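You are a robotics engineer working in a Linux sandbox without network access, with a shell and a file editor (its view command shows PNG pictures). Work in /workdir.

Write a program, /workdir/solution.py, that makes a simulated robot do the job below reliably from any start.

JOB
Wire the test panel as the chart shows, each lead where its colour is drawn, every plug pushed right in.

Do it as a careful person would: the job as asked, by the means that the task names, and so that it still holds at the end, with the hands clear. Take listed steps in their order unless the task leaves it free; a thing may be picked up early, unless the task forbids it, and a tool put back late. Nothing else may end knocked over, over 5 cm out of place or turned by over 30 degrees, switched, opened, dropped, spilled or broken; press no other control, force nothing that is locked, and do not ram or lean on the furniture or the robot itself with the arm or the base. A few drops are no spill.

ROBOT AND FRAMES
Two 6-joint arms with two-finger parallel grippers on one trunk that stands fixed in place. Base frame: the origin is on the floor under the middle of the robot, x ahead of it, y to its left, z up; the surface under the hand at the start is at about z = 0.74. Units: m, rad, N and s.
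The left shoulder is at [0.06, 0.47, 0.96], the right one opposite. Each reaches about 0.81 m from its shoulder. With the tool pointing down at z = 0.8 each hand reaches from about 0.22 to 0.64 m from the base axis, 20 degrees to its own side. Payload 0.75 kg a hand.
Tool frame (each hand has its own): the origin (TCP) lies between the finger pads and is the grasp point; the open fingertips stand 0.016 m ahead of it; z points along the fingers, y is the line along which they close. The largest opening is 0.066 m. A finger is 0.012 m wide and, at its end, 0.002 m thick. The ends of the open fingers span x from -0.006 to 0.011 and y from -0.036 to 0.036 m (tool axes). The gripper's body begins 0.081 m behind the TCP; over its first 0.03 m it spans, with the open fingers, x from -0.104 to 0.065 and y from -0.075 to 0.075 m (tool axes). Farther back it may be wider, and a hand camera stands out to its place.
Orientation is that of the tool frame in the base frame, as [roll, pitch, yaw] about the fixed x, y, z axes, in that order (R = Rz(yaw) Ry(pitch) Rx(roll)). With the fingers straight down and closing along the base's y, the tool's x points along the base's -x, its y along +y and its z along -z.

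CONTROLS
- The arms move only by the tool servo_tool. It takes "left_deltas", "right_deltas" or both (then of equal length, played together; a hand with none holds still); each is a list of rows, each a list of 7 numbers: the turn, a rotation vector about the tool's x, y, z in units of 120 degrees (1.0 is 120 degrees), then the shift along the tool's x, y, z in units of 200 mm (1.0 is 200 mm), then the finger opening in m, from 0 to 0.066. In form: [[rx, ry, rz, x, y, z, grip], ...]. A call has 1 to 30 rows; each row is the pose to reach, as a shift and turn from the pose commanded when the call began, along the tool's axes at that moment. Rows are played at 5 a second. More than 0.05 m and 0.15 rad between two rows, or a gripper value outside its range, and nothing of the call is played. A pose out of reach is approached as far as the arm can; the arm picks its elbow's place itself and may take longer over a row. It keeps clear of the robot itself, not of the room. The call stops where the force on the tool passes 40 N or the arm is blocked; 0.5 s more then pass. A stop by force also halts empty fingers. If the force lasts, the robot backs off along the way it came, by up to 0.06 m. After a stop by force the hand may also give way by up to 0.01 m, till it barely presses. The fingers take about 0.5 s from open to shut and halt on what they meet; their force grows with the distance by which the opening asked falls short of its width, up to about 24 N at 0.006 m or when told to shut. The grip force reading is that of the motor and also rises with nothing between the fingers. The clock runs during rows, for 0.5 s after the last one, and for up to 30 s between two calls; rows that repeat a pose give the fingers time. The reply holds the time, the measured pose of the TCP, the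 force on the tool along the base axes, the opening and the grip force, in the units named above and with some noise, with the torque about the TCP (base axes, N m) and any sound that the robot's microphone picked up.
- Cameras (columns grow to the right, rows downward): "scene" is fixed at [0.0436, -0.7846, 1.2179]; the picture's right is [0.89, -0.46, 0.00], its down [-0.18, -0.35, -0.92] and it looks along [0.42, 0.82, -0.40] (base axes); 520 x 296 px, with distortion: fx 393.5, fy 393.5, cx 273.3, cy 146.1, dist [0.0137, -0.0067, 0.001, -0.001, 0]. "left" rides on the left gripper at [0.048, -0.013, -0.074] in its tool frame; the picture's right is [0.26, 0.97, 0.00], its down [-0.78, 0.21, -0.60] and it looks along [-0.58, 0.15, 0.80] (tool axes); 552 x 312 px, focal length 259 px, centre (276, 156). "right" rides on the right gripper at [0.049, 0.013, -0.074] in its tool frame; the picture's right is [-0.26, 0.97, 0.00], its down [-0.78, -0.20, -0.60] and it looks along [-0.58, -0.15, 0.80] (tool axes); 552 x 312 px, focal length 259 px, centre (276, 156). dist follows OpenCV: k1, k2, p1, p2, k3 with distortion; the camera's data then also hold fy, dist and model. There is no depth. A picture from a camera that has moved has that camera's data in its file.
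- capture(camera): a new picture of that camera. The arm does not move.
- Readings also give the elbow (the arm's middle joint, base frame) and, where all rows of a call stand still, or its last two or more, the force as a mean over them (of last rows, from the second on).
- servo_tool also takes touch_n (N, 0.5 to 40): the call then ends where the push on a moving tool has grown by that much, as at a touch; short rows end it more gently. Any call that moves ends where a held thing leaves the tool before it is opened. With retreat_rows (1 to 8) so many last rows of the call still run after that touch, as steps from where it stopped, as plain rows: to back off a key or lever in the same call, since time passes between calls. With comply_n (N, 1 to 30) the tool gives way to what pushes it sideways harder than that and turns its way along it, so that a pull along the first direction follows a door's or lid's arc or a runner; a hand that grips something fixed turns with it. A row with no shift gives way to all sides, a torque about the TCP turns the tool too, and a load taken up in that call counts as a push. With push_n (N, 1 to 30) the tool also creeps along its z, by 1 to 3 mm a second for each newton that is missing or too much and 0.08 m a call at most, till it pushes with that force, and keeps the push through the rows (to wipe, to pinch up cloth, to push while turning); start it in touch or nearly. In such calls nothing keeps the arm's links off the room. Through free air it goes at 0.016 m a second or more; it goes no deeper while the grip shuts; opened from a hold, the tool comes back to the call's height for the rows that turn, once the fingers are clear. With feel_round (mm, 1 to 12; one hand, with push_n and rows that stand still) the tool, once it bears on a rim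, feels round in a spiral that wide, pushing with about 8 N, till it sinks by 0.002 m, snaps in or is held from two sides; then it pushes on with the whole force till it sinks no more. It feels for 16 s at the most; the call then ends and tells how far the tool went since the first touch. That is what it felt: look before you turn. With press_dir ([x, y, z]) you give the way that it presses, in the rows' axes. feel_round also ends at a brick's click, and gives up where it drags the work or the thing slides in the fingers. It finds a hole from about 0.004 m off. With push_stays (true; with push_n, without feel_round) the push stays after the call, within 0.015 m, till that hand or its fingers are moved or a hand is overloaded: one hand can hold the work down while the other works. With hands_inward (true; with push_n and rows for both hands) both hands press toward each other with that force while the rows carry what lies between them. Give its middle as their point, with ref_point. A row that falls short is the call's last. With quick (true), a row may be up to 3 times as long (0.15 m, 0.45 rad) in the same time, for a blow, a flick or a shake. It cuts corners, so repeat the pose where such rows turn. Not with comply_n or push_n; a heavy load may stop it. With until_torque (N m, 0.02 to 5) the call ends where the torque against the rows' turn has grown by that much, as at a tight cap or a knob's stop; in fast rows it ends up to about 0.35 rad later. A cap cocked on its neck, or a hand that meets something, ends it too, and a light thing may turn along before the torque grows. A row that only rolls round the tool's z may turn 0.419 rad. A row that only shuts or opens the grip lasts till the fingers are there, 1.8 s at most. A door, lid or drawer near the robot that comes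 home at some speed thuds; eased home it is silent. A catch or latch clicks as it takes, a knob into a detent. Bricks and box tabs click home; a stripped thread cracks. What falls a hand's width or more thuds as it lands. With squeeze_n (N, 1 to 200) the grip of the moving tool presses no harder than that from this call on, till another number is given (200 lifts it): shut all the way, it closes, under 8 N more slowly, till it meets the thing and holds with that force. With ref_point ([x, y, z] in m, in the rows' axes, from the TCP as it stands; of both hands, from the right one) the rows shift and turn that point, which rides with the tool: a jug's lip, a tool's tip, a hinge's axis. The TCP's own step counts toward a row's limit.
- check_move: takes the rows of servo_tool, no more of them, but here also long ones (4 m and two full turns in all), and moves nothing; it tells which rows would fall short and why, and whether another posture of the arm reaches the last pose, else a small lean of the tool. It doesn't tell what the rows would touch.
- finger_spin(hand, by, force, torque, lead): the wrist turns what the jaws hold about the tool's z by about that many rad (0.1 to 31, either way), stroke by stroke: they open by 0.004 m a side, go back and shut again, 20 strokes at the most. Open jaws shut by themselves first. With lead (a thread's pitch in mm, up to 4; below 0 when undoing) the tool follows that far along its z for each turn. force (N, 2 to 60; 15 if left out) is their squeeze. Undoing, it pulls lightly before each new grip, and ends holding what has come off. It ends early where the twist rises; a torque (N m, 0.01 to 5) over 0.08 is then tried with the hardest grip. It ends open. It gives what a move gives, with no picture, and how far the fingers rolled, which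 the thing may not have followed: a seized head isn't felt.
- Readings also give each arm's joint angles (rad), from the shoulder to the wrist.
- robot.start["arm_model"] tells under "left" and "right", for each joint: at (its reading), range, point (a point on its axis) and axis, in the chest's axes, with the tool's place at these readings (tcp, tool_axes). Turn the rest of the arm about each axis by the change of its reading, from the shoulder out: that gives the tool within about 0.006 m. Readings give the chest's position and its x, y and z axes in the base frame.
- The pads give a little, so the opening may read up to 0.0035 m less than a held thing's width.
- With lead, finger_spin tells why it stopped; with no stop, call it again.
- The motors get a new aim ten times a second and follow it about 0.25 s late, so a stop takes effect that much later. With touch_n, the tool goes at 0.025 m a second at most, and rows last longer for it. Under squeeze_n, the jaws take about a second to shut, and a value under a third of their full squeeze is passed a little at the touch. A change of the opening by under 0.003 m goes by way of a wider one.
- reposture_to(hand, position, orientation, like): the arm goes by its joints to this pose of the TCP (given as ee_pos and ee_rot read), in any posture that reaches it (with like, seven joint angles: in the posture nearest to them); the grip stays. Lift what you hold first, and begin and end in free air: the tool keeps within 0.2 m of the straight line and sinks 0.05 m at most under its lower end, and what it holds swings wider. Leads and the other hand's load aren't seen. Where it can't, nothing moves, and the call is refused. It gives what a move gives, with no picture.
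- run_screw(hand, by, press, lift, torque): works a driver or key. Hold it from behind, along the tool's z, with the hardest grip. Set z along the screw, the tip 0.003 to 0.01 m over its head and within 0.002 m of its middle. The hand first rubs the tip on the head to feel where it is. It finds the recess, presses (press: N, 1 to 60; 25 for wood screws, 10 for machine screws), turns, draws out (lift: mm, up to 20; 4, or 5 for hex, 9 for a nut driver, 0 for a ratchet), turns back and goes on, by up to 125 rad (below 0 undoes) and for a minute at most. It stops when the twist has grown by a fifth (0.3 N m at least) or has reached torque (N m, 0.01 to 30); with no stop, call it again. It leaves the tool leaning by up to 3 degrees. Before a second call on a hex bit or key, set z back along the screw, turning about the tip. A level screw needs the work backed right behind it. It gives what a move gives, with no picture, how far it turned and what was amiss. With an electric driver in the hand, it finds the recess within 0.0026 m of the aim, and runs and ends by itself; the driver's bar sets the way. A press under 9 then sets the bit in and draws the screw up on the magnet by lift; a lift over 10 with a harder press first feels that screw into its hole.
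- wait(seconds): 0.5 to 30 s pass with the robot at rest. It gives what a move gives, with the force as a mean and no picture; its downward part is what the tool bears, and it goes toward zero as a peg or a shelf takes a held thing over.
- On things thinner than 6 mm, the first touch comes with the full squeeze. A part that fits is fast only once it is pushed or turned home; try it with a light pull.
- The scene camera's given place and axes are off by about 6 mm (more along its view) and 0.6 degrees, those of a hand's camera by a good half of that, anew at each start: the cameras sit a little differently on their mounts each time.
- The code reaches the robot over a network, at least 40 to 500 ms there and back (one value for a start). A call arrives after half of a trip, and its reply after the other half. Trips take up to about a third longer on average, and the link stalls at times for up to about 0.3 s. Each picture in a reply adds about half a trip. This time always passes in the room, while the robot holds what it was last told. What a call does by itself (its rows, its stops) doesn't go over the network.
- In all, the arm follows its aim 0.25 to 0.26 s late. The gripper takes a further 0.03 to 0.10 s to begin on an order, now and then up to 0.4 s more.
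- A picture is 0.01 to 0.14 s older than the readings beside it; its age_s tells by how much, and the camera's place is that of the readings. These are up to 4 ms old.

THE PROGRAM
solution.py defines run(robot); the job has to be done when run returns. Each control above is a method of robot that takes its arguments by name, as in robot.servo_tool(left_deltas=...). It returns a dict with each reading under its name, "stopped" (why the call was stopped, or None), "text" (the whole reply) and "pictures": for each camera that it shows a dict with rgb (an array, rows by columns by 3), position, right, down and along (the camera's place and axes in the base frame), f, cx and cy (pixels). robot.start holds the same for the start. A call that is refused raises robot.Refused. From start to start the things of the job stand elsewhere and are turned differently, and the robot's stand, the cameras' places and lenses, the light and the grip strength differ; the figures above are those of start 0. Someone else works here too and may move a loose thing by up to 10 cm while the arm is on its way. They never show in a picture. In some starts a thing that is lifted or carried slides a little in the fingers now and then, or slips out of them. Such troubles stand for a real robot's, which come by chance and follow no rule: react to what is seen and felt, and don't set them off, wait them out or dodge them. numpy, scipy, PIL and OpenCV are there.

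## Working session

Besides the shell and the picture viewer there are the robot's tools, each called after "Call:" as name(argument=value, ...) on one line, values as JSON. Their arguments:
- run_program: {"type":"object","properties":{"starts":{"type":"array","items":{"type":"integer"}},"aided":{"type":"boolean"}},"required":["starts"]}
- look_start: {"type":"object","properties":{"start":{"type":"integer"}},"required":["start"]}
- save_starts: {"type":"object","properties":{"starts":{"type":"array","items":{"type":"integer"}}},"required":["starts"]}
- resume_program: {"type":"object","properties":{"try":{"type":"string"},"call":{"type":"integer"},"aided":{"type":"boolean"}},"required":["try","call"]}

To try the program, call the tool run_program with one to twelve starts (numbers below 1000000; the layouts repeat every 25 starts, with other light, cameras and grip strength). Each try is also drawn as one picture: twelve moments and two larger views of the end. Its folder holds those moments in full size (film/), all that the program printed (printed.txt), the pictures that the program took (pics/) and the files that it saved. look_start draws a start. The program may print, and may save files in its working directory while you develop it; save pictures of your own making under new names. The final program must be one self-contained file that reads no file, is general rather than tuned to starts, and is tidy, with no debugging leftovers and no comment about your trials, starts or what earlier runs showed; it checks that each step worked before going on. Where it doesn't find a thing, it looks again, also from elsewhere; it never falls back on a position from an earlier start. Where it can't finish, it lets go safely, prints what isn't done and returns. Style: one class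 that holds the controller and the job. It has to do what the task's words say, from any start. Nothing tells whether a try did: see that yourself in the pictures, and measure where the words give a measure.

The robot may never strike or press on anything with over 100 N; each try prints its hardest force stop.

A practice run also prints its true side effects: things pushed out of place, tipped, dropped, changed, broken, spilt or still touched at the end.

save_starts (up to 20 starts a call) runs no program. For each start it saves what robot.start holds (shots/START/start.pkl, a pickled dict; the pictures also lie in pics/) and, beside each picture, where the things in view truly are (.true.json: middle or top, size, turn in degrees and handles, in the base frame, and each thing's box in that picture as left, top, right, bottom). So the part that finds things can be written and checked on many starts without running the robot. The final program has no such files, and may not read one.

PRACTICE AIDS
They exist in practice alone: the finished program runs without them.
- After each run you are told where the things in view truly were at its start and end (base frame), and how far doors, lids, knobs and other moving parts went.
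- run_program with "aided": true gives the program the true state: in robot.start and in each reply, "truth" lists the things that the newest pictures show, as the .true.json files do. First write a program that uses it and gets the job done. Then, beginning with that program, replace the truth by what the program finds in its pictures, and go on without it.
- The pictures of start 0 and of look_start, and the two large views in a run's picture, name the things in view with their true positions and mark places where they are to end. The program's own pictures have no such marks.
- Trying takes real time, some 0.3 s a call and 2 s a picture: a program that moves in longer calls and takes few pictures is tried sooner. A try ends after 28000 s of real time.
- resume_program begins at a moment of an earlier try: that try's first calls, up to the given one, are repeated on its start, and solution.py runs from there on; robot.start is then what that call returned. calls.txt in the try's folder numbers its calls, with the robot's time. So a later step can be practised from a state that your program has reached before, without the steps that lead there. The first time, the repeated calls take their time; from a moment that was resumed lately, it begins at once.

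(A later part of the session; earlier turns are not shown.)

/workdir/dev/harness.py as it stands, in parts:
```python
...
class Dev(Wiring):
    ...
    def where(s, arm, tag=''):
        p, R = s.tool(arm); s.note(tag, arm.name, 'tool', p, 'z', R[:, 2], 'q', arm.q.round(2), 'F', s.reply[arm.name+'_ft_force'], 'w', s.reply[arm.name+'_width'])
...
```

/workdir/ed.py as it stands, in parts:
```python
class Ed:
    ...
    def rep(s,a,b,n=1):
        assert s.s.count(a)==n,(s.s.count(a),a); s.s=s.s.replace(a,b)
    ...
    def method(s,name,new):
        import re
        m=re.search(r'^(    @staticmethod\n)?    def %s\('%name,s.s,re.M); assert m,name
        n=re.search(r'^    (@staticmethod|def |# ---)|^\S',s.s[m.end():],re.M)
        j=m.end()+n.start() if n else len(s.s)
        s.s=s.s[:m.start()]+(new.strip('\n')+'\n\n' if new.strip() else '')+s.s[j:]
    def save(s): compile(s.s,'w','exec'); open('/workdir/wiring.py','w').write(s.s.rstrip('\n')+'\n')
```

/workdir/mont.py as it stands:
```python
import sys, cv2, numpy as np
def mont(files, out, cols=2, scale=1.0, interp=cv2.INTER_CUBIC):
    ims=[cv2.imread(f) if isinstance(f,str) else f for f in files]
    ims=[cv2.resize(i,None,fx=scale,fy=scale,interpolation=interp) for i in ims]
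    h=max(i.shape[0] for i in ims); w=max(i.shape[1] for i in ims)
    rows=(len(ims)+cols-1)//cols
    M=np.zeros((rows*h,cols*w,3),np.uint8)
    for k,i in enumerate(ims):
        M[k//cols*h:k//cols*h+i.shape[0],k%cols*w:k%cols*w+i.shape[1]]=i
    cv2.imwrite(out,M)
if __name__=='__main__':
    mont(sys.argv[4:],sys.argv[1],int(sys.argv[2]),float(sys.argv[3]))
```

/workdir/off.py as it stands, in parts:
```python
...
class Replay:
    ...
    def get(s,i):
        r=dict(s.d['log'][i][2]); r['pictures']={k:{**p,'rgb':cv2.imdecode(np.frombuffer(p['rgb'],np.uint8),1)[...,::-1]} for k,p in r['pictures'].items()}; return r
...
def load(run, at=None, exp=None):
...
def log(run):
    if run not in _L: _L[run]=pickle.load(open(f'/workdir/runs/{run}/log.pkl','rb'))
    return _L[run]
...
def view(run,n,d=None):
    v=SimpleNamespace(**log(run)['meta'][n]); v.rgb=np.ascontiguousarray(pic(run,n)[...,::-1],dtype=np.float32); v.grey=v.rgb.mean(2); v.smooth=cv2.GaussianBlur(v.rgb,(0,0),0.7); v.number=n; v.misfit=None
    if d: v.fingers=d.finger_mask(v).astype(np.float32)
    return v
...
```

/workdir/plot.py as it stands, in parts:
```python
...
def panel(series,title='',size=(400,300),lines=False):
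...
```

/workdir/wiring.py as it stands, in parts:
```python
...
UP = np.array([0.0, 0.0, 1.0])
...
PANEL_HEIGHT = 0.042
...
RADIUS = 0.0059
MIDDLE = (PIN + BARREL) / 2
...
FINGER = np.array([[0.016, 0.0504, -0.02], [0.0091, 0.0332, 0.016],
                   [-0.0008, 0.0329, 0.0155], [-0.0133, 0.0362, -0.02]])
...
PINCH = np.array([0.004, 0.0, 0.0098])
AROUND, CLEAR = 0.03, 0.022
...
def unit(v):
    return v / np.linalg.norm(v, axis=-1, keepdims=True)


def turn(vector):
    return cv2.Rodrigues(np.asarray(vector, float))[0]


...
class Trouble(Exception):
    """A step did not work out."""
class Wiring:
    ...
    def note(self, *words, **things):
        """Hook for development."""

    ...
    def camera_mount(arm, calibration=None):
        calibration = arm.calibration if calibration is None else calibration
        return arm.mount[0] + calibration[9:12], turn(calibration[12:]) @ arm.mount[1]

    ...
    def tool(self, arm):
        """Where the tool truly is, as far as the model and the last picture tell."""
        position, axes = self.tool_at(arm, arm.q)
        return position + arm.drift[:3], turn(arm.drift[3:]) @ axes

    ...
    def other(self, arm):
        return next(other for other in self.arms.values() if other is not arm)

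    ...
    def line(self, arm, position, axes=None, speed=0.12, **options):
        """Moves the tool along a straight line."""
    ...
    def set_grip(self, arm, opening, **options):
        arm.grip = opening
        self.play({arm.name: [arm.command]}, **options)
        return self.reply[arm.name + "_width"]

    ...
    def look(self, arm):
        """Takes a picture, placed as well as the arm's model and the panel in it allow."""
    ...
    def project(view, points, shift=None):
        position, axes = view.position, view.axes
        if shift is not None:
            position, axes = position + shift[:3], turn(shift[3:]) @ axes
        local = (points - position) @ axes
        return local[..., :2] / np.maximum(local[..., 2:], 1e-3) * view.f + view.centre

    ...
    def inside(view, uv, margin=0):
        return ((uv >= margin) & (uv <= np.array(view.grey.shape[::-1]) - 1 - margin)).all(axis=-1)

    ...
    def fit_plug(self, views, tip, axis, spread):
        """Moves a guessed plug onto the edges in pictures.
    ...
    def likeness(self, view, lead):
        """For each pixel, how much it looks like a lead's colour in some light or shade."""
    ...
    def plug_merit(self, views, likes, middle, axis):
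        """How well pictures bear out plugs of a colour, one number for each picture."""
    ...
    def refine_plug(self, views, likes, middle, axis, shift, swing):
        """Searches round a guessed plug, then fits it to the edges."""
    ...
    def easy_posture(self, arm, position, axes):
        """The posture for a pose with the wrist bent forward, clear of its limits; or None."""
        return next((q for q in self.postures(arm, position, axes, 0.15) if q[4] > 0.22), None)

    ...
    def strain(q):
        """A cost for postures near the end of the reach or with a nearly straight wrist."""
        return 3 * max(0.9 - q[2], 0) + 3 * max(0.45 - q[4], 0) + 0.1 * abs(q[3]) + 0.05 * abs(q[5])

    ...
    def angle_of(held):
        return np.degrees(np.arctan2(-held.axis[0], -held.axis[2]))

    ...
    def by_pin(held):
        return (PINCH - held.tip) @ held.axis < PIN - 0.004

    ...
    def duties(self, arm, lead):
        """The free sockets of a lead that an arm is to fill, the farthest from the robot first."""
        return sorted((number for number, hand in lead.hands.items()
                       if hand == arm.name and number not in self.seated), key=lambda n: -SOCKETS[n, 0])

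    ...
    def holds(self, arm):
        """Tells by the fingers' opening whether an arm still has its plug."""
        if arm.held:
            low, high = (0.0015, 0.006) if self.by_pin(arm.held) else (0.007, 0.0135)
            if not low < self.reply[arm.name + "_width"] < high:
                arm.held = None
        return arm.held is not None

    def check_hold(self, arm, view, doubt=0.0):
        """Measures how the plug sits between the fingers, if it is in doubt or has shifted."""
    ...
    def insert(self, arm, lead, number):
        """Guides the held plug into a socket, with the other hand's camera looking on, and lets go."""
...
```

```bash
cd /workdir && cat dev/job.py && cat dev/harness.py && cat mk.py && cat ed.py && cat lg.py && sed -n 1,200p off.py
```

```text
LEADS = 2; MAXT = 2
def experiment(d):
    if d.panel is None:
        d.survey(); d.read_chart(); d.take_stock(); d.leads.sort(key=d.order)
        d.note('PLACES', [(l.sockets, None if l.place is None else l.place.round(3).tolist()) for l in d.leads]); d.mark('stock')
    try:
        for lead in [l for l in d.leads if not all(n in d.seated for n in l.sockets)][:LEADS]:
            d.connect(lead); d.snap('scene'); d.save()
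        for a in d.arms.values(): d.park(a)
    finally:
        print('SEATED', sorted(d.seated), 'troubles', getattr(d, 'troubles', 0))

# ---- development harness
import pickle, time, base64, zlib, traceback, copy
np.set_printoptions(precision=4, suppress=True, linewidth=220)
def _fmt(w):
    if isinstance(w, (float, np.floating)): return '%.4g' % w
    if isinstance(w, np.ndarray) and w.dtype.kind == 'f': return '[' + ' '.join('%.4g' % round(v, 4 if np.abs(w).max() < 1.5 else 1) for v in w.ravel()) + ']'
    return str(w)
class Abort(Exception): pass
class Dev(Wiring):
    def __init__(s, robot):
        s.log = []; s.meta = {}; s.ncall = 0; s.t0 = time.time(); s.states = {}
        if 'left' in robot.start['pictures'] and 'right' in robot.start['pictures'] and 'arm_model' in robot.start: super().__init__(robot)
        else: s.robot, s.reply = robot, robot.start
    quiet = False
    def note(s, *w, **k):
        if s.quiet or (w and isinstance(w[0], str) and w[0] in globals().get('MUTE', ())): return
        line = ' '.join(['%4d %5.0f %5.0f' % (s.ncall, s.reply['t'], time.time()-s.t0)] + [_fmt(x) for x in w])
        if getattr(s.robot, 'offline', False) is True: print(line)
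        else:
            with open('notes.txt', 'a') as f: print(line, file=f)
        if w and isinstance(w[0], str) and w[0] == 'TROUBLE':
            s.troubles = getattr(s, 'troubles', 0) + 1
            if globals().get('MAXT'):
                s.snap('scene', 'left', 'right')
                if s.troubles >= MAXT: raise Abort()
    def call(s, name, **a):
        s.ncall += 1
        try:
            r = super().call(name, **a)
        except s.robot.Refused as e:
            s.log.append((name, a, e.args)); s.note('REFUSED', name, e); raise
        c = dict(r); c['pictures'] = {k: {**p, 'rgb': cv2.imencode('.png', np.ascontiguousarray(p['rgb'][..., ::-1]))[1].tobytes()} for k, p in r.get('pictures', {}).items()}
        s.log.append((name, a, c))
        x = [l for l in r['text'].split('\n')[1:] if not any(k in l for k in ('_ee_', '_ft_', '_torque', '_width', 'gripper_force', 'joint angles', 'elbow', 'chest', 'joints allow', 'mean force', 'stops so far', 'truth'))]
        if x: s.note('REPLY', ' | '.join(x)[:260])
        return r
    def look(s, arm, *a, **k):
        v = super().look(arm, *a, **k)
        s.meta[s.ncall] = {k: copy.deepcopy(x) for k, x in vars(v).items() if k not in ('rgb', 'grey', 'smooth', 'fingers', 'misfit')}; v.number = s.ncall
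        return v
    def state(s):
        return {k: v for k, v in vars(s).items() if k not in ('robot', 'log', 'meta', 'states', 't0') and not callable(v)}
    def mark(s, name=None):
        s.states[s.ncall] = zlib.compress(pickle.dumps({**s.state(), 'reply': {**s.reply, 'pictures': {}}})); s.note('MARK', name)
    def load(s, blob):
        vars(s).update(pickle.loads(zlib.decompress(base64.b64decode(blob))))
        s.troubles = 0
        if not hasattr(s, 'random'): s.random = np.random.default_rng(0)
        for a in s.arms.values():
            if not hasattr(a, 'lead'): a.lead = LEAD.copy(); a.lead_spread = np.diag(LEAD_SPREAD**2)
    def save(s):
        if getattr(s.robot, 'offline', False) is not True:
            pickle.dump(dict(start=s.robot.start, log=s.log, states=s.states, meta=s.meta, first=s.ncall-len(s.log), blob=globals().get('BLOB')), open('log.pkl', 'wb'))
    def where(s, arm, tag=''):
        p, R = s.tool(arm); s.note(tag, arm.name, 'tool', p, 'z', R[:, 2], 'q', arm.q.round(2), 'F', s.reply[arm.name+'_ft_force'], 'w', s.reply[arm.name+'_width'])
    def snap(s, *cams):
        for c in cams: s.call('capture', camera=c)
def run(robot):
    d = Dev(robot)
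    if globals().get('BLOB'): d.load(BLOB)
    try:
        experiment(d)
    except Abort: print('aborted')
    finally:
        d.save()

cv2.setNumThreads(1)
"""mk.py experiment [run call]: builds solution.py for development"""
import sys, pickle, base64
s=open('wiring.py').read()+open('dev/harness.py').read()+open('dev/lib1.py').read()+open(f'dev/{sys.argv[1]}.py').read()
if len(sys.argv)>2:
    d=pickle.load(open(f'runs/{sys.argv[2]}/log.pkl','rb')); print(sorted(d['states']))
    s+='\nBLOB = %r\n'%base64.b64encode(d['states'][int(sys.argv[3])]).decode()
open('solution.py','w').write(s)
class Ed:
    def __init__(s): s.s=open('/workdir/wiring.py').read()
    def rep(s,a,b,n=1):
        assert s.s.count(a)==n,(s.s.count(a),a); s.s=s.s.replace(a,b)
    def between(s,a,b,new):
        assert s.s.count(a)==1,(s.s.count(a),a)
        i=s.s.index(a); j=len(s.s) if b is None else s.s.index(b,i+1); s.s=s.s[:i]+new+s.s[j:]
    def method(s,name,new):
        import re
        m=re.search(r'^(    @staticmethod\n)?    def %s\('%name,s.s,re.M); assert m,name
        n=re.search(r'^    (@staticmethod|def |# ---)|^\S',s.s[m.end():],re.M)
        j=m.end()+n.start() if n else len(s.s)
        s.s=s.s[:m.start()]+(new.strip('\n')+'\n\n' if new.strip() else '')+s.s[j:]
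    def save(s): compile(s.s,'w','exec'); open('/workdir/wiring.py','w').write(s.s.rstrip('\n')+'\n')
"""lg.py RUN [from to] [all]: the log, shortened"""
import sys,re
run=sys.argv[1]; lo=int(sys.argv[2]) if len(sys.argv)>2 else 0; hi=int(sys.argv[3]) if len(sys.argv)>3 else 10**9
skip=sys.argv[4].split(',') if len(sys.argv)>4 else ['fix','stock','glance']
import os
f=f'/workdir/runs/{run}/notes.txt'
for l in open(f if os.path.exists(f) else f'/workdir/runs/{run}/printed.txt'):
    w=l.split()
    if len(w)>3 and w[0].isdigit():
        if not lo<=int(w[0])<=hi or w[3] in skip: continue
        l=re.sub(r'( \| )?stops so far: \d+, the hardest at \d+ N','',l)
        if l.split()[3:]==['REPLY']: continue
        l=l.replace('out of reach, approached as far as the arm can','SHORT')
        l=' '.join(w[:1]+l.split()[3:])
    print(l.rstrip()[:190])
"""offline replay of a logged try with the present code"""
import pickle, sys, numpy as np, cv2, base64
class Done(Exception): pass
class Replay:
    offline=True
    class Refused(Exception): pass
    def __init__(s, run, at=None):
        s.d=pickle.load(open(f'/workdir/runs/{run}/log.pkl','rb')); s.start=s.d['start']; s.i=0 if at is None else at-s.d['first']
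    def get(s,i):
        r=dict(s.d['log'][i][2]); r['pictures']={k:{**p,'rgb':cv2.imdecode(np.frombuffer(p['rgb'],np.uint8),1)[...,::-1]} for k,p in r['pictures'].items()}; return r
    def __getattr__(s,name):
        def f(**a):
            if s.i>=len(s.d['log']): raise Done('end')
            n,b,r=s.d['log'][s.i]
            if n!=name: raise Done(f'diverged at {s.i+s.d["first"]+1}: {name} vs {n}')
            s.i+=1
            if isinstance(r,tuple): raise s.Refused(*r)
            return s.get(s.i-1)
        return f
def load(run, at=None, exp=None):
    G={}; exec(compile(open('/workdir/wiring.py').read(),'wiring.py','exec'),G); exec(compile(open('/workdir/dev/harness.py').read(),'dev/harness.py','exec'),G)
    exec(compile(open('/workdir/dev/lib1.py').read(),'dev/lib1.py','exec'),G)
    if exp: exec(compile(open(f'/workdir/dev/{exp}.py').read(),f'dev/{exp}.py','exec'),G)
    r=Replay(run,at); d=G['Dev'](r)
    if at is not None and at in r.d['states']:
        d.load(base64.b64encode(r.d['states'][at]))
        j=r.i-1
        while j>=0 and (r.d['log'][j][0]=='capture' or isinstance(r.d['log'][j][2],tuple)): j-=1
        if j>=0: d.reply=r.get(j)
    elif r.d['blob']: d.load(r.d['blob'])
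    return d,G

from types import SimpleNamespace
from mont import mont
_L={}
def log(run):
    if run not in _L: _L[run]=pickle.load(open(f'/workdir/runs/{run}/log.pkl','rb'))
    return _L[run]
def pic(run,n):
    L=log(run); p=list(L['log'][n-1-L['first']][2]['pictures'].values())[0]
    return cv2.imdecode(np.frombuffer(p['rgb'],np.uint8),1)
def captures(run):
    L=log(run); return [(i+1+L['first'],e[1]['camera']) for i,e in enumerate(L['log']) if e[0]=='capture']
def view(run,n,d=None):
    v=SimpleNamespace(**log(run)['meta'][n]); v.rgb=np.ascontiguousarray(pic(run,n)[...,::-1],dtype=np.float32); v.grey=v.rgb.mean(2); v.smooth=cv2.GaussianBlur(v.rgb,(0,0),0.7); v.number=n; v.misfit=None
    if d: v.fingers=d.finger_mask(v).astype(np.float32)
    return v
def show(run,ns,cols=3,scale=1.0,out='/workdir/v/a.png'):
    ims=[]
    for n in ns:
        im=pic(run,n).copy(); cv2.putText(im,str(n),(4,16),0,0.55,(0,255,255),2); ims.append(im)
    mont(ims,out,cols,scale)
def draw_plug(d,v,p,half=None,scale=4,gamma=1.0):
    uv,n,w=d.outline(v,p.tip,p.axis); c=d.project(v,p.tip+0.026*p.axis)
    half=half or int(0.034*v.f/np.linalg.norm(p.tip-v.position))
    M=np.array([[scale,0,(half-c[0])*scale],[0,scale,(half-c[1])*scale]]); s=2*half*scale
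    im=cv2.warpAffine((255*(v.rgb[...,::-1]/255)**gamma).astype(np.uint8),M,(s,s),flags=cv2.INTER_CUBIC)
    for q,k in zip(uv,w): cv2.circle(im,tuple(np.round(M@np.r_[q,1]).astype(int).tolist()),2,(255,0,255) if k>0 else (0,255,255),-1)
    cv2.circle(im,tuple(np.round(M@np.r_[d.project(v,p.tip),1]).astype(int).tolist()),2,(0,0,255),-1)
    return im
if __name__=='__main__':
    run=sys.argv[1]
    if len(sys.argv)==2: print(captures(run))
    else:
        ns=[]
        for a in sys.argv[4:]:
            if '-' in a:
                lo,hi=map(int,a.split('-')); ns+=[n for n,c in captures(run) if lo<=n<=hi]
            else: ns.append(int(a))
        show(run,ns,int(sys.argv[2]),float(sys.argv[3]))
```

```bash
cd /workdir && python lg.py 034_start21 50 200 fix,stock,glance,PLACES,share,found | cut -c1-260; python off.py 034_start21 3 1 86-97
```

```text
50 MARK stock
55 pick (5, 12) left 0.3507 52 [0.0143 0.5982 -0.8012]
57 plug [0.3235 0.1252 0.7569] [0.0079 -0.9988 -0.0482] [0.7836] 0.9005 [0.4 0.3 -1.7] miss [-15.4 0.8 47.5]
59 plug [0.3236 0.1247 0.7578] [0.0031 -0.999 -0.045] [0.7783] 0.8738 [0.114 -0.5347 0.9706] miss [-3 -2.2 13.9]
61 plug [0.3232 0.1243 0.7586] [0.0033 -0.9995 -0.0321] [0.7244] 0.8615 [-0.3679 -0.4329 0.7068] miss [1.1 -0.8 3.5]
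63 plug [0.3233 0.1246 0.7582] [0.0073 -0.9988 -0.0476] [0.7501] 0.8804 [0.0902 0.3293 -0.3668] miss [0.5 -0.8 2.8]
64 TROUBLE the fingers did not get round a plug
69 MARK (5, 12)
73 pick (5, 12) left 0.4685 52 [0.0014 0.5899 -0.8075]
75 plug [0.3235 0.1254 0.7565] [0.0023 -0.9994 -0.035] [0.7138] 0.9101 [0.6 0.7 -1.8] miss [-14.4 1.7 48]
77 plug [0.3234 0.1247 0.758] [-0.0101 -0.9992 0.0384] [0.7383] 0.9008 [-0.1505 -0.6701 1.474] miss [-5 -1 15.5]
79 plug [0.3235 0.1247 0.7585] [-0.0171 -0.9975 0.0689] [0.6821] 0.8536 [0.0977 -0.0137 0.5028] miss [0.3 0.2 2.3]
80 width 0.0109
82 hold [27.1 0 29.7] 49.92 [0.6273] was [26.2 0 30.7] 49.64 1.603
82 MARK (5, 12)
88 in air [([0.406, -0.013, 0.911], [0.09, 0.02, 1.0], [0.85, 0.9])]
88 air grasp right 0.5515 48 [-0.2013 0.7186 -0.6657]
90 plug [0.4054 -0.0138 0.9114] [0.0521 -0.0245 0.9983] [0.6854] 0.8143 [-0.1549 -1.222 0.5451] miss [1.2 1.6 45.6]
92 plug [0.4013 -0.0106 0.9061] [0.0493 -0.0543 0.9973] [0.4597] 0.782 [-4.1 3.2 -5.3] miss [2 6.1 20.6]
94 plug [0.3934 -0.0086 0.9052] [0.0078 -0.099 0.9951] [0.2449] 0.486 [-7.8 2.1 -1] miss [-1.3 9 3.2]
96 plug [0.3894 -0.0042 0.9039] [0.0304 -0.0736 0.9968] [0.2756] 0.4566 [-4 4.3 -1.3] miss [-5.9 3.8 -1.5]
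97 TROUBLE the fingers did not get round a plug
```

View /workdir/v/a.png

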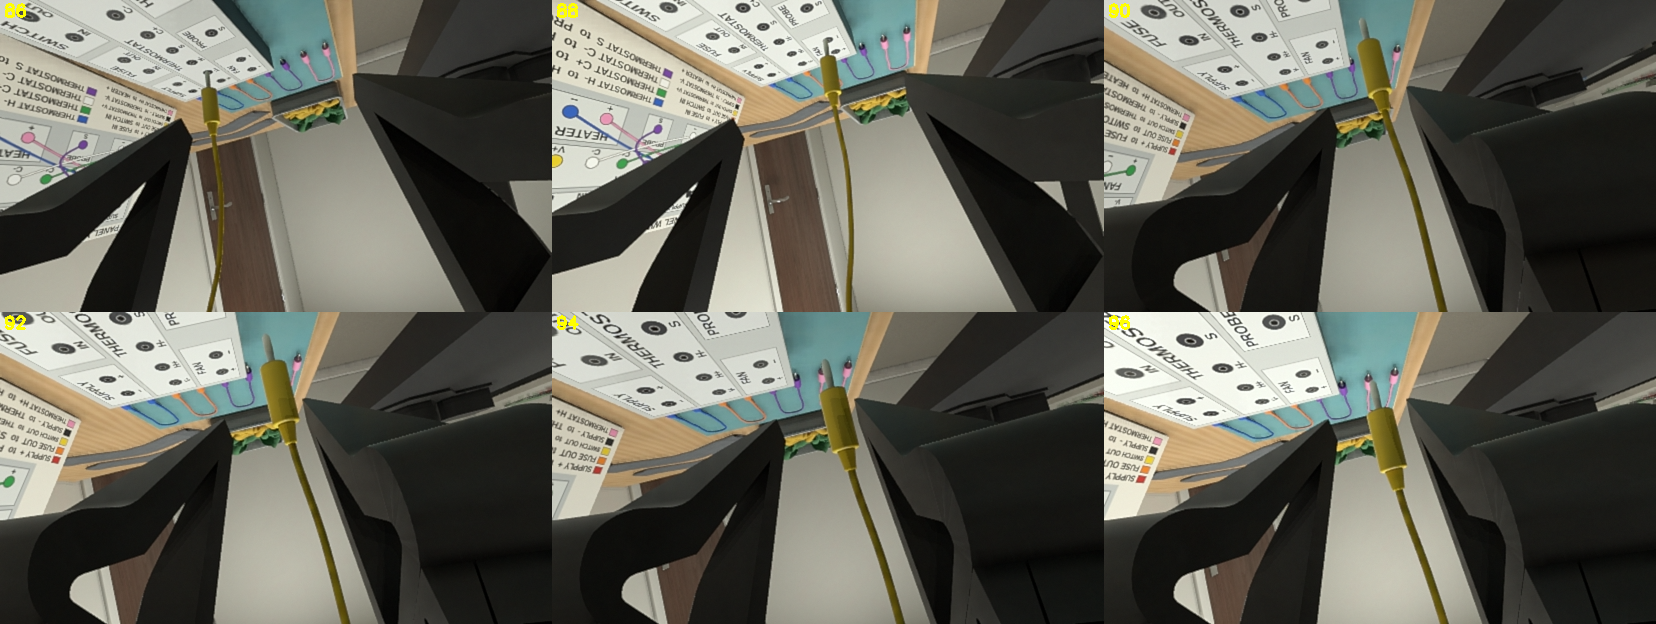

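```bash
cd /workdir && python lg.py 034_start21 82 200 stock | cut -c1-200; cat dev/lib1.py | head -60; python - <<'E'
import off, numpy as np
L=off.log('034_start21')
for n in range(82,len(L['log'])+1):
    e=L['log'][n-1]
    r=e[2]
    t=[x for x in (r.get('truth') or []) if 'yellow' in str(x)]
    if e[0]=='capture': print(n,e[1],[ (x.get('name'), x.get('middle')) for x in t] if t and isinstance(t[0],dict) else t)
E
```

```text
82 hold [27.1 0 29.7] 49.92 [0.6273] was [26.2 0 30.7] 49.64 1.603
82 MARK (5, 12)
86 fix right 52 54 [-0.3 -3.8 -0.6] [-0.4 0.4985 -0.6484] 0.2079
88 fix right 43 43 [0.9 -2.1 0.3] [-0.3333 0.5416 -0.3957] 0.1385
88 in air [([0.406, -0.013, 0.911], [0.09, 0.02, 1.0], [0.85, 0.9])]
88 air grasp right 0.5515 48 [-0.2013 0.7186 -0.6657]
90 fix right 33 33 [0.9979 -0.7495 1.127] [-0.3093 0.3278 -0.3589] 0.08003
90 plug [0.4054 -0.0138 0.9114] [0.0521 -0.0245 0.9983] [0.6854] 0.8143 [-0.1549 -1.222 0.5451] miss [1.2 1.6 45.6]
92 fix right 28 28 [0.8284 -0.8741 1.008] [-0.3379 0.3173 -0.3298] 0.07537
92 plug [0.4013 -0.0106 0.9061] [0.0493 -0.0543 0.9973] [0.4597] 0.782 [-4.1 3.2 -5.3] miss [2 6.1 20.6]
94 fix right 30 30 [0.7813 -1.098 1.191] [-0.2957 0.2841 -0.2687] 0.07552
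94 plug [0.3934 -0.0086 0.9052] [0.0078 -0.099 0.9951] [0.2449] 0.486 [-7.8 2.1 -1] miss [-1.3 9 3.2]
96 fix right 33 33 [0.8094 -0.9344 1.205] [-0.2998 0.2281 -0.2087] 0.09037
96 plug [0.3894 -0.0042 0.9039] [0.0304 -0.0736 0.9968] [0.2756] 0.4566 [-4 4.3 -1.3] miss [-5.9 3.8 -1.5]
97 TROUBLE the fingers did not get round a plug

cv2.setNumThreads(1)
def truth_held(d, arm):
    """true centre (mm, from the nearest socket's seated centre), yaw, tilt of the plug nearest the tool"""
    r = next((e[2] for e in d.log[::-1] if e[0] == 'capture'), {})
    th = r.get('truth') or []
    th = th.get('things', th) if isinstance(th, dict) else th
    p = d.tool(arm)[0]
    pl = [t for t in th if t['name'].endswith('plug')]
    if not pl: return None
    t = min(pl, key=lambda t: np.linalg.norm(np.array(t['centre']) - p))
    return t['centre'], t.get('yaw'), t.get('tilt')
def tell(d, arm, k, tag=''):
    v = d.look(arm); local = d.hand_view(v)
    old = arm.held; d.quiet = True
    try: d.check_hold(arm, v, 6)
    except Trouble as t: d.quiet = False; d.note(t)
    d.quiet = False
    h = arm.held; arm.held = old
    p, R = d.tool(arm); s = d.on_panel(SOCKETS[k])
    d.note(tag, 'tip', (1000*(p+R@h.tip-s)).round(1), 'mid', (1000*(p+R@(h.tip+MIDDLE*h.axis)-s)).round(1), 'in hand', (1000*h.tip).round(1), round(d.angle_of(h), 1), 'F' if v.fixed else 'nofix', d.reply[arm.name+'_ft_force'], truth_held(d, arm))
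    return h
def hover(d, arm, k, az, heights=(0.012, 0.004, 0.003, 0.003)):
    for height in heights:
        d.line(arm, *d.over(arm, k, az, height), speed=0.08)
        miss = d.sight_tip(arm, k)
        if height < 0.01 and np.linalg.norm(miss[:2]) < 0.0012: break
def stereo(d, arm, k, tag=''):
    other = next(a for a in d.arms.values() if a is not arm)
    v = d.look(arm); w = d.look(other); p, R = d.tool(arm); s = d.on_panel(SOCKETS[k])
    fit = d.fit_plug([v, w], p + R@arm.held.tip, R@arm.held.axis, np.diag([0.003]*3+[0.1]*3)**2)
    fit = d.fit_plug([v, w], fit.tip, fit.axis, np.diag([0.003]*3+[0.1]*3)**2)
    h = SimpleNamespace(tip=R.T@(fit.tip-p), axis=R.T@fit.axis)
    d.note(tag, 'ST tip', (1000*(fit.tip-s)).round(1), 'lean', np.degrees(fit.axis[:2]).round(1), 'in hand', (1000*h.tip).round(1), round(d.angle_of(h), 1), fit.support.round(2), int(v.fixed), int(w.fixed), d.reply[arm.name+'_ft_force'], truth_held(d, arm))
    return h
def regrip(d, arm, k, az, angle=45):
    d.set_grip(arm, CLEAR); arm.held = d.grasped(angle)
    for _ in range(2):
        d.line(arm, *d.over(arm, k, az, -PIN-0.0007), speed=0.05); d.look(arm)
    d.set_grip(arm, 0.0); arm.held = stereo(d, arm, k, 'regrip')
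def pull(d, arm):
    d.line(arm, d.tool(arm)[0] + 0.032*UP, speed=0.04)
def est(d, arm, k, s=0.0):
    p, R = d.tool(arm); return (1000*(p+R@(arm.held.tip+s*arm.held.axis)-d.on_panel(SOCKETS[k]))).round(1)
def feel(d, arm, share, push, radius):
    J = d.jacobian(arm, arm.q, PINCH)[:3]; way = unit(J @ (SOFTNESS*-J[2])); way = unit(share*way - (1-share)*UP)
    r = d.call('servo_tool', **{arm.name+'_deltas': [[0.0]*7]*2}, push_n=push, press_dir=[float(v) for v in arm.command[1].T@way], feel_round=radius)
    if not r['stopped']:
        up = [float(v) for v in arm.command[1].T@UP*0.02/0.2]
        r = d.call('servo_tool', **{arm.name+'_deltas': [[0.0]*3+up+[0.0]]}, touch_n=0.5)
    arm.command = d.reading(arm)
def probe(d, arm, poses):
    p0, R0 = arm.command
    rows = [[float(v) for v in np.r_[turn_of(R0.T @ r) / np.radians(120), R0.T @ (p - p0) / 0.2, arm.grip]] for p, r in poses]
    d.ncall += 1
    try: r = d.robot.check_move(**{arm.name + '_deltas': rows})
    except d.robot.Refused as e: d.log.append(('check_move', {}, e.args)); return 'REFUSED %s' % e
    d.log.append(('check_move', {'poses': poses}, {**r, 'pictures': {}}))
    return r['text']
def truths(d, colour):
82 {'camera': 'left'} [('yellow test lead', None), ('yellow test plug', None), ('yellow test plug', None)]
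86 {'camera': 'right'} [('yellow test lead', None), ('yellow test plug', None), ('yellow test plug', None)]
88 {'camera': 'right'} [('yellow test lead', None), ('yellow test plug', None), ('yellow test plug', None)]
90 {'camera': 'right'} [('yellow test lead', None), ('yellow test plug', None), ('yellow test plug', None)]
92 {'camera': 'right'} [('yellow test lead', None), ('yellow test plug', None), ('yellow test plug', None)]
94 {'camera': 'right'} [('yellow test lead', None), ('yellow test plug', None), ('yellow test plug', None)]
96 {'camera': 'right'} [('yellow test lead', None), ('yellow test plug', None), ('yellow test plug', None)]
98 {'camera': 'scene'} [('yellow test lead', None), ('yellow test plug', None), ('yellow test plug', None)]
99 {'camera': 'left'} [('yellow test lead', None), ('yellow test plug', None), ('yellow test plug', None)]
100 {'camera': 'right'} [('yellow test lead', None), ('yellow test plug', None), ('yellow test plug', None)]
```

```bash
cd /workdir && python - <<'E'
import off, numpy as np
L=off.log('034_start21')
for n in range(82,len(L['log'])+1):
    e=L['log'][n-1]
    r=e[2]
    t=[x for x in (r.get('truth') or []) if 'yellow test plug' in str(x)]
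    if e[0]=='capture': print(n,e[1],[ (x.get('centre'), x.get('tilt')) for x in t])
    else: print(n, r['t'], r['left_ee_pos'], r['right_ee_pos'], r['right_ee_rot'], r['right_elbow'])
E
python off.py 034_start21 2 1.5 98 99 100
```

```text
82 {'camera': 'left'} [([0.319, 0.133, 0.783], 91), ([0.362, 0.13, 0.757], 90)]
83 187.0 [0.321, 0.1186, 1.0508] [0.304, -0.3774, 1.0401] [3.124, 0.058, -3.092] [0.0109, -0.4911, 1.2645]
84 191.5 [0.358, -0.0068, 1.1567] [0.3042, -0.3774, 1.0404] [3.124, 0.058, -3.092] [0.0109, -0.4911, 1.2645]
85 196.1 [0.3581, -0.0078, 1.1576] [0.3323, -0.0963, 0.9631] [-3.053, 0.815, -1.646] [0.1191, -0.415, 1.2555]
86 {'camera': 'right'} [([0.359, -0.014, 1.148], 27), ([0.405, -0.011, 0.907], 5)]
87 198.4 [0.3582, -0.0079, 1.1578] [0.3898, -0.1023, 0.9682] [-3.046, 0.827, -1.629] [0.1501, -0.4037, 1.2434]
88 {'camera': 'right'} [([0.359, -0.014, 1.148], 27), ([0.405, -0.011, 0.907], 5)]
89 202.7 [0.3584, -0.0081, 1.1581] [0.4154, -0.0436, 0.9467] [3.11, 0.822, -1.379] [0.2246, -0.3499, 1.1891]
90 {'camera': 'right'} [([0.359, -0.015, 1.148], 27), ([0.405, -0.011, 0.907], 5)]
91 205.2 [0.3585, -0.0082, 1.1581] [0.4088, -0.0225, 0.9245] [-3.119, 0.852, -1.342] [0.2239, -0.3383, 1.1813]
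92 {'camera': 'right'} [([0.359, -0.015, 1.148], 27), ([0.399, 0.0, 0.899], 2)]
93 207.5 [0.3585, -0.0083, 1.1581] [0.4011, -0.0091, 0.9099] [-3.116, 0.852, -1.337] [0.2257, -0.3284, 1.1772]
94 {'camera': 'right'} [([0.359, -0.015, 1.148], 27), ([0.391, 0.013, 0.896], 3)]
95 209.3 [0.3586, -0.0083, 1.1581] [0.3919, -0.0049, 0.9031] [-3.124, 0.842, -1.339] [0.222, -0.3228, 1.1763]
96 {'camera': 'right'} [([0.359, -0.015, 1.148], 27), ([0.386, 0.018, 0.896], 4)]
97 211.1 [0.3584, -0.0086, 1.158] [0.3885, -0.0022, 0.9048] [-3.117, 0.846, -1.333] [0.2183, -0.3281, 1.1772]
98 {'camera': 'scene'} [([0.359, -0.015, 1.148], 27), ([0.383, 0.021, 0.899], 5)]
99 {'camera': 'left'} [([0.359, -0.015, 1.148], 27), ([0.383, 0.021, 0.899], 5)]
100 {'camera': 'right'} [([0.359, -0.015, 1.148], 27), ([0.383, 0.022, 0.899], 5)]
```

View /workdir/v/a.png

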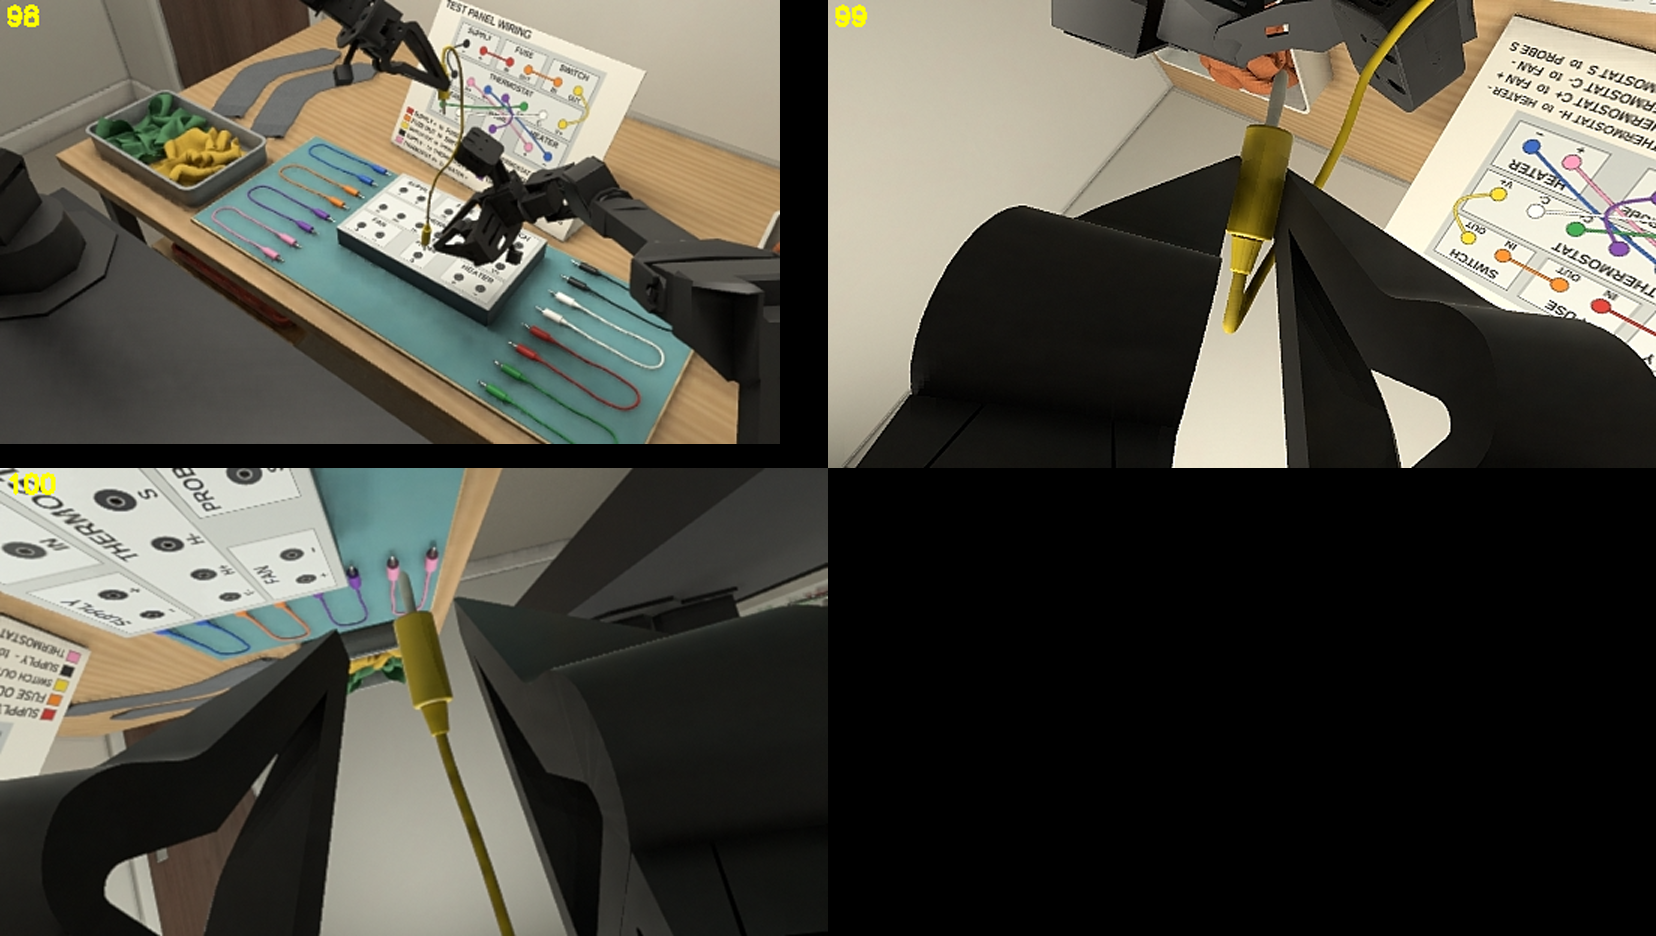

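```bash
cd /workdir && cat > /tmp/t1.py <<'E'
import sys; sys.path.insert(0,'/workdir')
import off, numpy as np, cv2
run='034_start21'
d,G=off.load(run,82); d.quiet=True
lead=[l for l in d.leads if l.sockets==(5,12)][0]
vs=[off.view(run,n,d) for n in (86,88,90)]
likes=[cv2.GaussianBlur(d.likeness(v,lead),(0,0),1.0) for v in vs]
for z in np.arange(0.93,1.09,0.01):
    x,y=np.meshgrid(np.arange(0.34,0.47,0.001),np.arange(-0.08,0.06,0.001))
    P=np.stack([x,y,0*x+z],-1)
    s=[np.where(d.inside(v,d.project(v,P),1),G['sample'](l,d.project(v,P)),0) for v,l in zip(vs,likes)]
    t=s[0]*s[1]
    k=np.unravel_index(t.argmax(),t.shape); print(round(z,3),P[k].round(3),t[k].round(2))
# lump
for n in (90,92,96):
    v=off.view(run,n,d); a=v.arm
    off_,m=d.camera_mount(a); R=v.axes@m.T; p=v.position-R@off_
    print(n,p.round(3),R[:,2].round(2),[ (p+R@np.array(c)).round(3) for c in ((-0.104,-0.026,-0.09),(-0.104,0.026,-0.09))])
E
python /tmp/t1.py
```

```text
0.93 [ 0.406 -0.017  0.93 ] 0.57
0.94 [ 0.407 -0.014  0.94 ] 0.54
0.95 [ 0.406 -0.017  0.95 ] 0.52
0.96 [ 0.406 -0.018  0.96 ] 0.52
0.97 [ 0.405 -0.021  0.97 ] 0.55
0.98 [ 0.406 -0.02   0.98 ] 0.49
0.99 [ 0.407 -0.021  0.99 ] 0.48
1.0 [ 0.408 -0.023  1.   ] 0.43
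1.01 [ 0.409 -0.026  1.01 ] 0.56
1.02 [ 0.409 -0.032  1.02 ] 0.52
1.03 [ 0.411 -0.033  1.03 ] 0.52
1.04 [ 0.413 -0.039  1.04 ] 0.5
1.05 [ 0.418 -0.034  1.05 ] 0.02
1.06 [ 0.426 -0.003  1.06 ] 0.0
1.07 [0.432 0.007 1.07 ] 0.0
1.08 [0.441 0.036 1.08 ] 0.0
1.09 [0.447 0.053 1.09 ] 0.0
90 [ 0.418 -0.05   0.952] [-0.2   0.72 -0.67] [array([ 0.454, -0.039,  1.087]), array([ 0.403, -0.05 ,  1.091])]
92 [ 0.412 -0.028  0.93 ] [-0.18  0.74 -0.64] [array([ 0.444, -0.024,  1.066]), array([ 0.393, -0.034,  1.069])]
96 [ 0.395 -0.011  0.908] [-0.18  0.74 -0.65] [array([ 0.428, -0.005,  1.044]), array([ 0.377, -0.015,  1.046])]
```

```bash
cd /workdir && cat > /tmp/e1.py <<'E'
import sys; sys.path.insert(0,'/workdir')
from ed import Ed
e=Ed()
e.rep('''# The angle in degrees between the fingers and a hanging plug at which its cable clears the hand.
HANGING = 48
''','''# How a hanging plug is taken, in degrees: its angle to the fingers, and the slant across them
# that lets its cable pass beside the gripper's motor.
HANGING, SLANT = 44, 24
''')
e.method('best_grasp','''
    def best_grasp(self, plug, choices, tree=None, chance=0.0, slant=0):
        """The best way to take a plug, among choices of an arm, a hold and a cost."""
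        grasps = [SimpleNamespace(cost=np.inf)]
        across = unit(np.cross(plug.axis, [1, 0.02, 0.03] if abs(plug.axis[2]) > 0.7 else UP))
        for (arm, held, cost), lean, roll in product(choices, {-slant, slant}, np.radians(range(0, 360, 10))):
            axis = unit(held.axis + [0, np.tan(np.radians(lean)), 0])
            along = (PINCH - held.tip) @ held.axis
            opening = CLEAR if self.by_pin(held) else AROUND + 0.006 * bool(slant)
            inner, outer = unit(UP - axis * axis[2]), turn(roll * plug.axis) @ across
            axes = np.array([plug.axis, outer, np.cross(plug.axis, outer)]).T @ [axis, inner, np.cross(axis, inner)]
            position, ahead = plug.tip + along * plug.axis - axes @ PINCH, axes[:, 2]
            retreat = unit(UP - ahead) if tree is None else -ahead
            q = self.easy_posture(arm, position, axes) if ahead[2] < 0.3 else None
            if q is None or self.easy_posture(arm, position + 0.05 * retreat, axes) is None:
                continue
            room, crowding = self.room(position + 0.002 * UP, axes, opening)
            gap = 0.06 if tree is None else self.gap(tree, position - 0.012 * ahead, axes, opening)
            if room > -0.002 and gap > 0.008:
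                total = (cost + self.strain(q) + 0.5 * crowding + 500 * max(0.001 - room, 0)
                         + 100 * max(0.02 - gap, 0) + (3 if tree is None else 0.5) * axes[2, 1] ** 2
                         + chance * self.random.random())
                grasps.append(SimpleNamespace(cost=total, arm=arm, plug=plug, axis=axis, along=along, axes=axes,
                                              position=position, retreat=retreat, opening=opening))
        return min(grasps, key=lambda grasp: grasp.cost)
''')
e.method('take','''
    def sight_again(self, plug, lead, views):
        """Finds a plug again in the first of some pictures; the others help if it has not moved."""
        view, likes = views[0], [self.likeness(view, lead) for view in views]
        seen = self.refine_plug(views, likes, plug.middle, plug.axis, 0.004, 0.06)
        seen = self.fit_plug([view], seen.tip, seen.axis, np.diag([0.002] * 3 + [0.03] * 3) ** 2)
        seen.merit = self.plug_merit([view], likes, seen.middle[None], seen.axis[None])[0, 0]
        sight = unit(seen.middle - view.position)
        if seen.support[0] < 0.55:
            moved = max((self.refine_plug([view], likes[:1], seen.middle + way * sight, seen.axis, 0.006, 0.08)
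                         for way in (-0.008, 0, 0.008, 0.016, 0.024)), key=lambda other: other.merit)
            if moved.merit > seen.merit + 0.08:
                seen = moved
        if seen.merit < 0.25:
            raise Trouble("a plug is not where it was seen")
        rise = self.panel[2] - PANEL_HEIGHT + RADIUS - seen.middle[2]
        if abs(rise) < 0.003 and abs(seen.axis[2]) < 0.15:
            seen.middle, seen.axis = seen.middle + sight * rise / sight[2], unit(seen.axis * [1, 1, 0])
            seen.tip = seen.middle - MIDDLE * seen.axis
        return seen

    def take(self, grasp, lead, views):
        """Grasps a plug from a few centimetres off, looking at it again on the way."""
        arm, axes, plug = grasp.arm, grasp.axes, grasp.plug
        for distance, tolerance in ((0.015, 0), (0, 0), (0, 0.002), (0, 0.003), (0, 0.004)):
            before = plug
            plug, views = self.sight_again(plug, lead, [self.look(arm)] + views), []
            pinch = plug.tip + grasp.along * plug.axis
            turned = turn(np.cross(axes @ grasp.axis, plug.axis)) @ axes
            if distance and self.easy_posture(arm, pinch - turned @ PINCH, turned) is not None and self.room(
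                    pinch - turned @ PINCH + 0.002 * UP, turned, grasp.opening)[0] > 0.0005:
                axes = turned
            goal = pinch - axes @ PINCH
            goal[2] += max(0, self.panel[2] - PANEL_HEIGHT + 0.0003 - (goal + axes @ (FINGER[2] * [1, 0, 1]))[2])
            position, now = self.tool(arm)
            miss = now.T @ (goal + axes @ PINCH - position) - PINCH
            self.note("plug", plug.middle, plug.axis, plug.support, plug.merit, 1000 * (plug.middle - before.middle), "miss", 1000 * miss)
            if np.linalg.norm(miss * [1, 0.4, 1]) < tolerance:
                break
            self.line(arm, goal + distance * grasp.retreat, axes, speed=0.05, push=0 if tolerance else None)
        else:
            raise Trouble("the fingers did not get round a plug")
        self.note("width", self.set_grip(arm, 0.0))
        axis = unit(now.T @ plug.axis * [1, 0, 1])
        arm.held = SimpleNamespace(tip=now.T @ (pinch - position) * [1, 0, 1] - grasp.along * axis, axis=axis)
        if not self.holds(arm):
            raise Trouble("the fingers missed a plug")
''')
e.rep('grasp.cost, self.angle_of(grasp.held), grasp.axes[:, 2])','grasp.cost, self.angle_of(grasp), grasp.axes[:, 2])',2)
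e.rep('''        grasp = self.best_grasp(expected, choices, tree)
''','''        slant = SLANT if HANGING in angles and self.duties(arm, lead) else 0
        grasp = self.best_grasp(expected, choices, tree, slant=slant)
''')
e.rep('grasp = self.best_grasp(plugs[0], choices, tree, 0.2 * lead.mishaps)','grasp = self.best_grasp(plugs[0], choices, tree, 0.3 * lead.mishaps, slant)')
e.rep('''        self.take(grasp, lead, views)

    def unplug''','''        self.take(grasp, lead, views)
        self.check_hold(arm, self.look(arm), 6)

    def unplug''')
e.save()
E
python /tmp/e1.py && cat dry.py && sed -n '/def let_go/,/def pick_up/p' wiring.py
```

```text
Traceback (most recent call last):
  File "/tmp/e1.py", line 96, in <module>
    e.save()
    ~~~~~~^^
  File "/workdir/ed.py", line 14, in save
    def save(s): compile(s.s,'w','exec'); open('/workdir/wiring.py','w').write(s.s.rstrip('\n')+'\n')
                 ~~~~~~~^^^^^^^^^^^^^^^^
  File "w", line 1213
    self, plug, choices, tree=None, chance=0.0):
                                              ^
SyntaxError: unmatched ')'
```

```bash
cd /workdir && python - <<'E'
s=open('ed.py').read()
s=s.replace("n=re.search(r'^    (@staticmethod|def |# ---)|^\\S',s.s[m.end():],re.M)","n=re.search(r'(?<=\\n)(    (@staticmethod|def |# ---)|\\S)',s.s[m.end():])")
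open('ed.py','w').write(s)
E
python /tmp/e1.py && cat dry.py && sed -n '/def let_go/,/def pick_up/p' wiring.py
```

```text
"""kinematic dry run of the planning"""
from off import *
import time, copy
def dry(shift, verbose=False):
    d,G=load('024_start0',52); S=G['SOCKETS']; UP=G['UP']; NS=SimpleNamespace
    d.random=np.random.default_rng(0); d.reply=dict(d.reply); d.quiet=not verbose; d.mark=lambda *a:None
    sh=np.r_[shift,0]; d.panel=d.panel+np.r_[sh,0]
    homes={(7,16):(0.29,1),(9,15):(0.37,1),(3,4):(0.45,1),(8,17):(0.53,1),(10,13):(0.29,-1),(1,2):(0.37,-1),(11,14):(0.45,-1),(0,6):(0.53,-1),(5,12):(0.292,0)}
    st=NS(rows=0,lead=None,hung=None,step='',ev=[],worst={})
    def rears():
        r=[d.placed(a.held,*d.tool(a)).rear for a in d.arms.values() if a.held]
        if st.step.startswith('take_from') and len(r)==2 and any(n in d.seated for n in st.lead.sockets): r=r[:1]
        return r+[d.on_panel(S[n])+0.0365*UP for n in st.lead.sockets if n in d.seated and not (st.step=='let_go' and len(r)==2)] if st.lead else []
    def follow(paths,speed=0.2,hold=0,push=None):
        n=len(next(iter(paths.values()))); st.rows+=n+4
        for k in range(n):
            for h,p in paths.items(): d.arms[h].q=p[k]
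            poses=[(*d.tool(a),a.grip if a.grip>0 else 0.011) for a in d.arms.values()]
            m=dict(room=min(d.room(*p)[0] for p in poses), gap=d.gap(d.hand_tree(*poses[0]),*poses[1]))
            r=rears(); m['slack']=0.29-max([np.linalg.norm(a-b) for a in r for b in r]+[0])
            m['q4']=min(a.q[4] for a in d.arms.values()); m['lim']=min(np.minimum(a.q-a.limits[0],a.limits[1]-a.q).min() for a in d.arms.values())
            for key,v in m.items():
                if v<st.worst.get(key,(9,))[0]: st.worst[key]=(v,st.step)
    d.follow=follow
    def set_grip(arm,o,**k): arm.grip=o; d.reply[arm.name+'_width']=o; st.rows+=6; return o
    d.set_grip=set_grip; d.look=lambda arm:None; d.check_hold=lambda *a:True; d.measure_hold=lambda a:None
    def locate(lead):
        x,s=homes[lead.sockets]; y={1:0.18,-1:-0.24,0:0.03}[s]; ax=np.array([0,s or -1,0.]); 
        list(G['islice'](d.views_of(np.array([x,y,0.757])+sh),2))
        return [NS(tip=np.array([x+e,y,0.757])+sh-0.026*ax,axis=ax,middle=np.array([x+e,y,0.757])+sh+0.003*ax) for e in (-0.02,0.02)],[]
    d.locate=locate
    def find_plugs(views,lead,near):
        h=next(a for a in d.arms.values() if a.held); p=d.placed(h.held,*d.tool(h))
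        if any(n in d.seated for n in lead.sockets): p.merit=1; p.merits=np.ones(1); return [p]
        m=p.middle+0.06*G['unit'](p.axis*[1,1,0])-(0.29-0.055*p.axis[2])*UP; st.ev.append('hang%s'%np.round(1000*(m-near)).astype(int))
        return [NS(middle=m,tip=m-G['MIDDLE']*UP,axis=UP,merit=1,merits=np.ones(1))]
    d.find_plugs=find_plugs
    def take(g,lead,views):
        d.line(g.arm,g.position,g.axes); g.arm.held=g.held; g.arm.grip=0; d.reply[g.arm.name+'_width']=0.003 if d.by_pin(g.held) else 0.011
        st.ev.append('%s%d(%.1f)'%(g.arm.name[0].upper(),d.angle_of(g.held),g.cost))
    d.take=take
    d.dip=lambda *a:True
    def push_home(arm,n,az):
        d.line(arm,*d.over(arm.held,n,az,-0.0155)); st.ev.append('%s>%d@%d(%.1f)'%(arm.name[0].upper(),n,az,d.way_in(arm,arm.held,n)[0])); return True
    d.push_home=push_home
    for name in ('pick_up','hang','hold_out','take_from','insert','let_go'):
        def wrap(f,name=name):
            def g(*a,**k):
                old=st.step; st.step=name
                try: return f(*a,**k)
                except G['Trouble'] as t:
                    if not old: st.ev.append('!!%s:%s'%(name,t)); 
                    raise
                finally: st.step=old
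            return g
        setattr(d,name,wrap(getattr(d,name)))
    for l in d.leads: l.place=np.array([homes[l.sockets][0],{1:0.18,-1:-0.24,0:0.03}[homes[l.sockets][1]],0.757])+sh
    d.leads.sort(key=d.order); t0=time.time()
    for lead in d.leads:
        st.lead=lead; st.ev=[]; st.worst={}; r0=st.rows
        d.connect(lead)
        w=st.worst; bad=[f'{k} {w[k][0]:.3f} {w[k][1]}' for k,lim in dict(room=-0.002,gap=0.015,slack=0.04,q4=0.15,lim=0.1).items() if w[k][0]<lim]
        print(lead.sockets,' '.join(st.ev[:12]),'%ds'%((st.rows-r0)/5),bad or '')
        for a in d.arms.values(): a.held=None
    print('shift',shift,'sim',st.rows/5,'cpu',round(time.time()-t0))
if __name__=='__main__':
    shifts=[(x,y) for x in (0,0.05) for y in (-0.05,0,0.05,0.1)]
    for i in sys.argv[1:]: dry(shifts[int(i)])
    def let_go(self, arm):
        """Relaxes the arm, opens the fingers a little and draws them back."""
        self.line(arm, self.tool(arm)[0] + 0.001 * UP, push=0)
        self.set_grip(arm, CLEAR)
        arm.held = None
        position, axes = self.tool(arm)
        self.line(arm, position + 0.045 * unit(0.4 * UP - axes[:, 2]), speed=0.08)

    def pick_up(self, lead):
```

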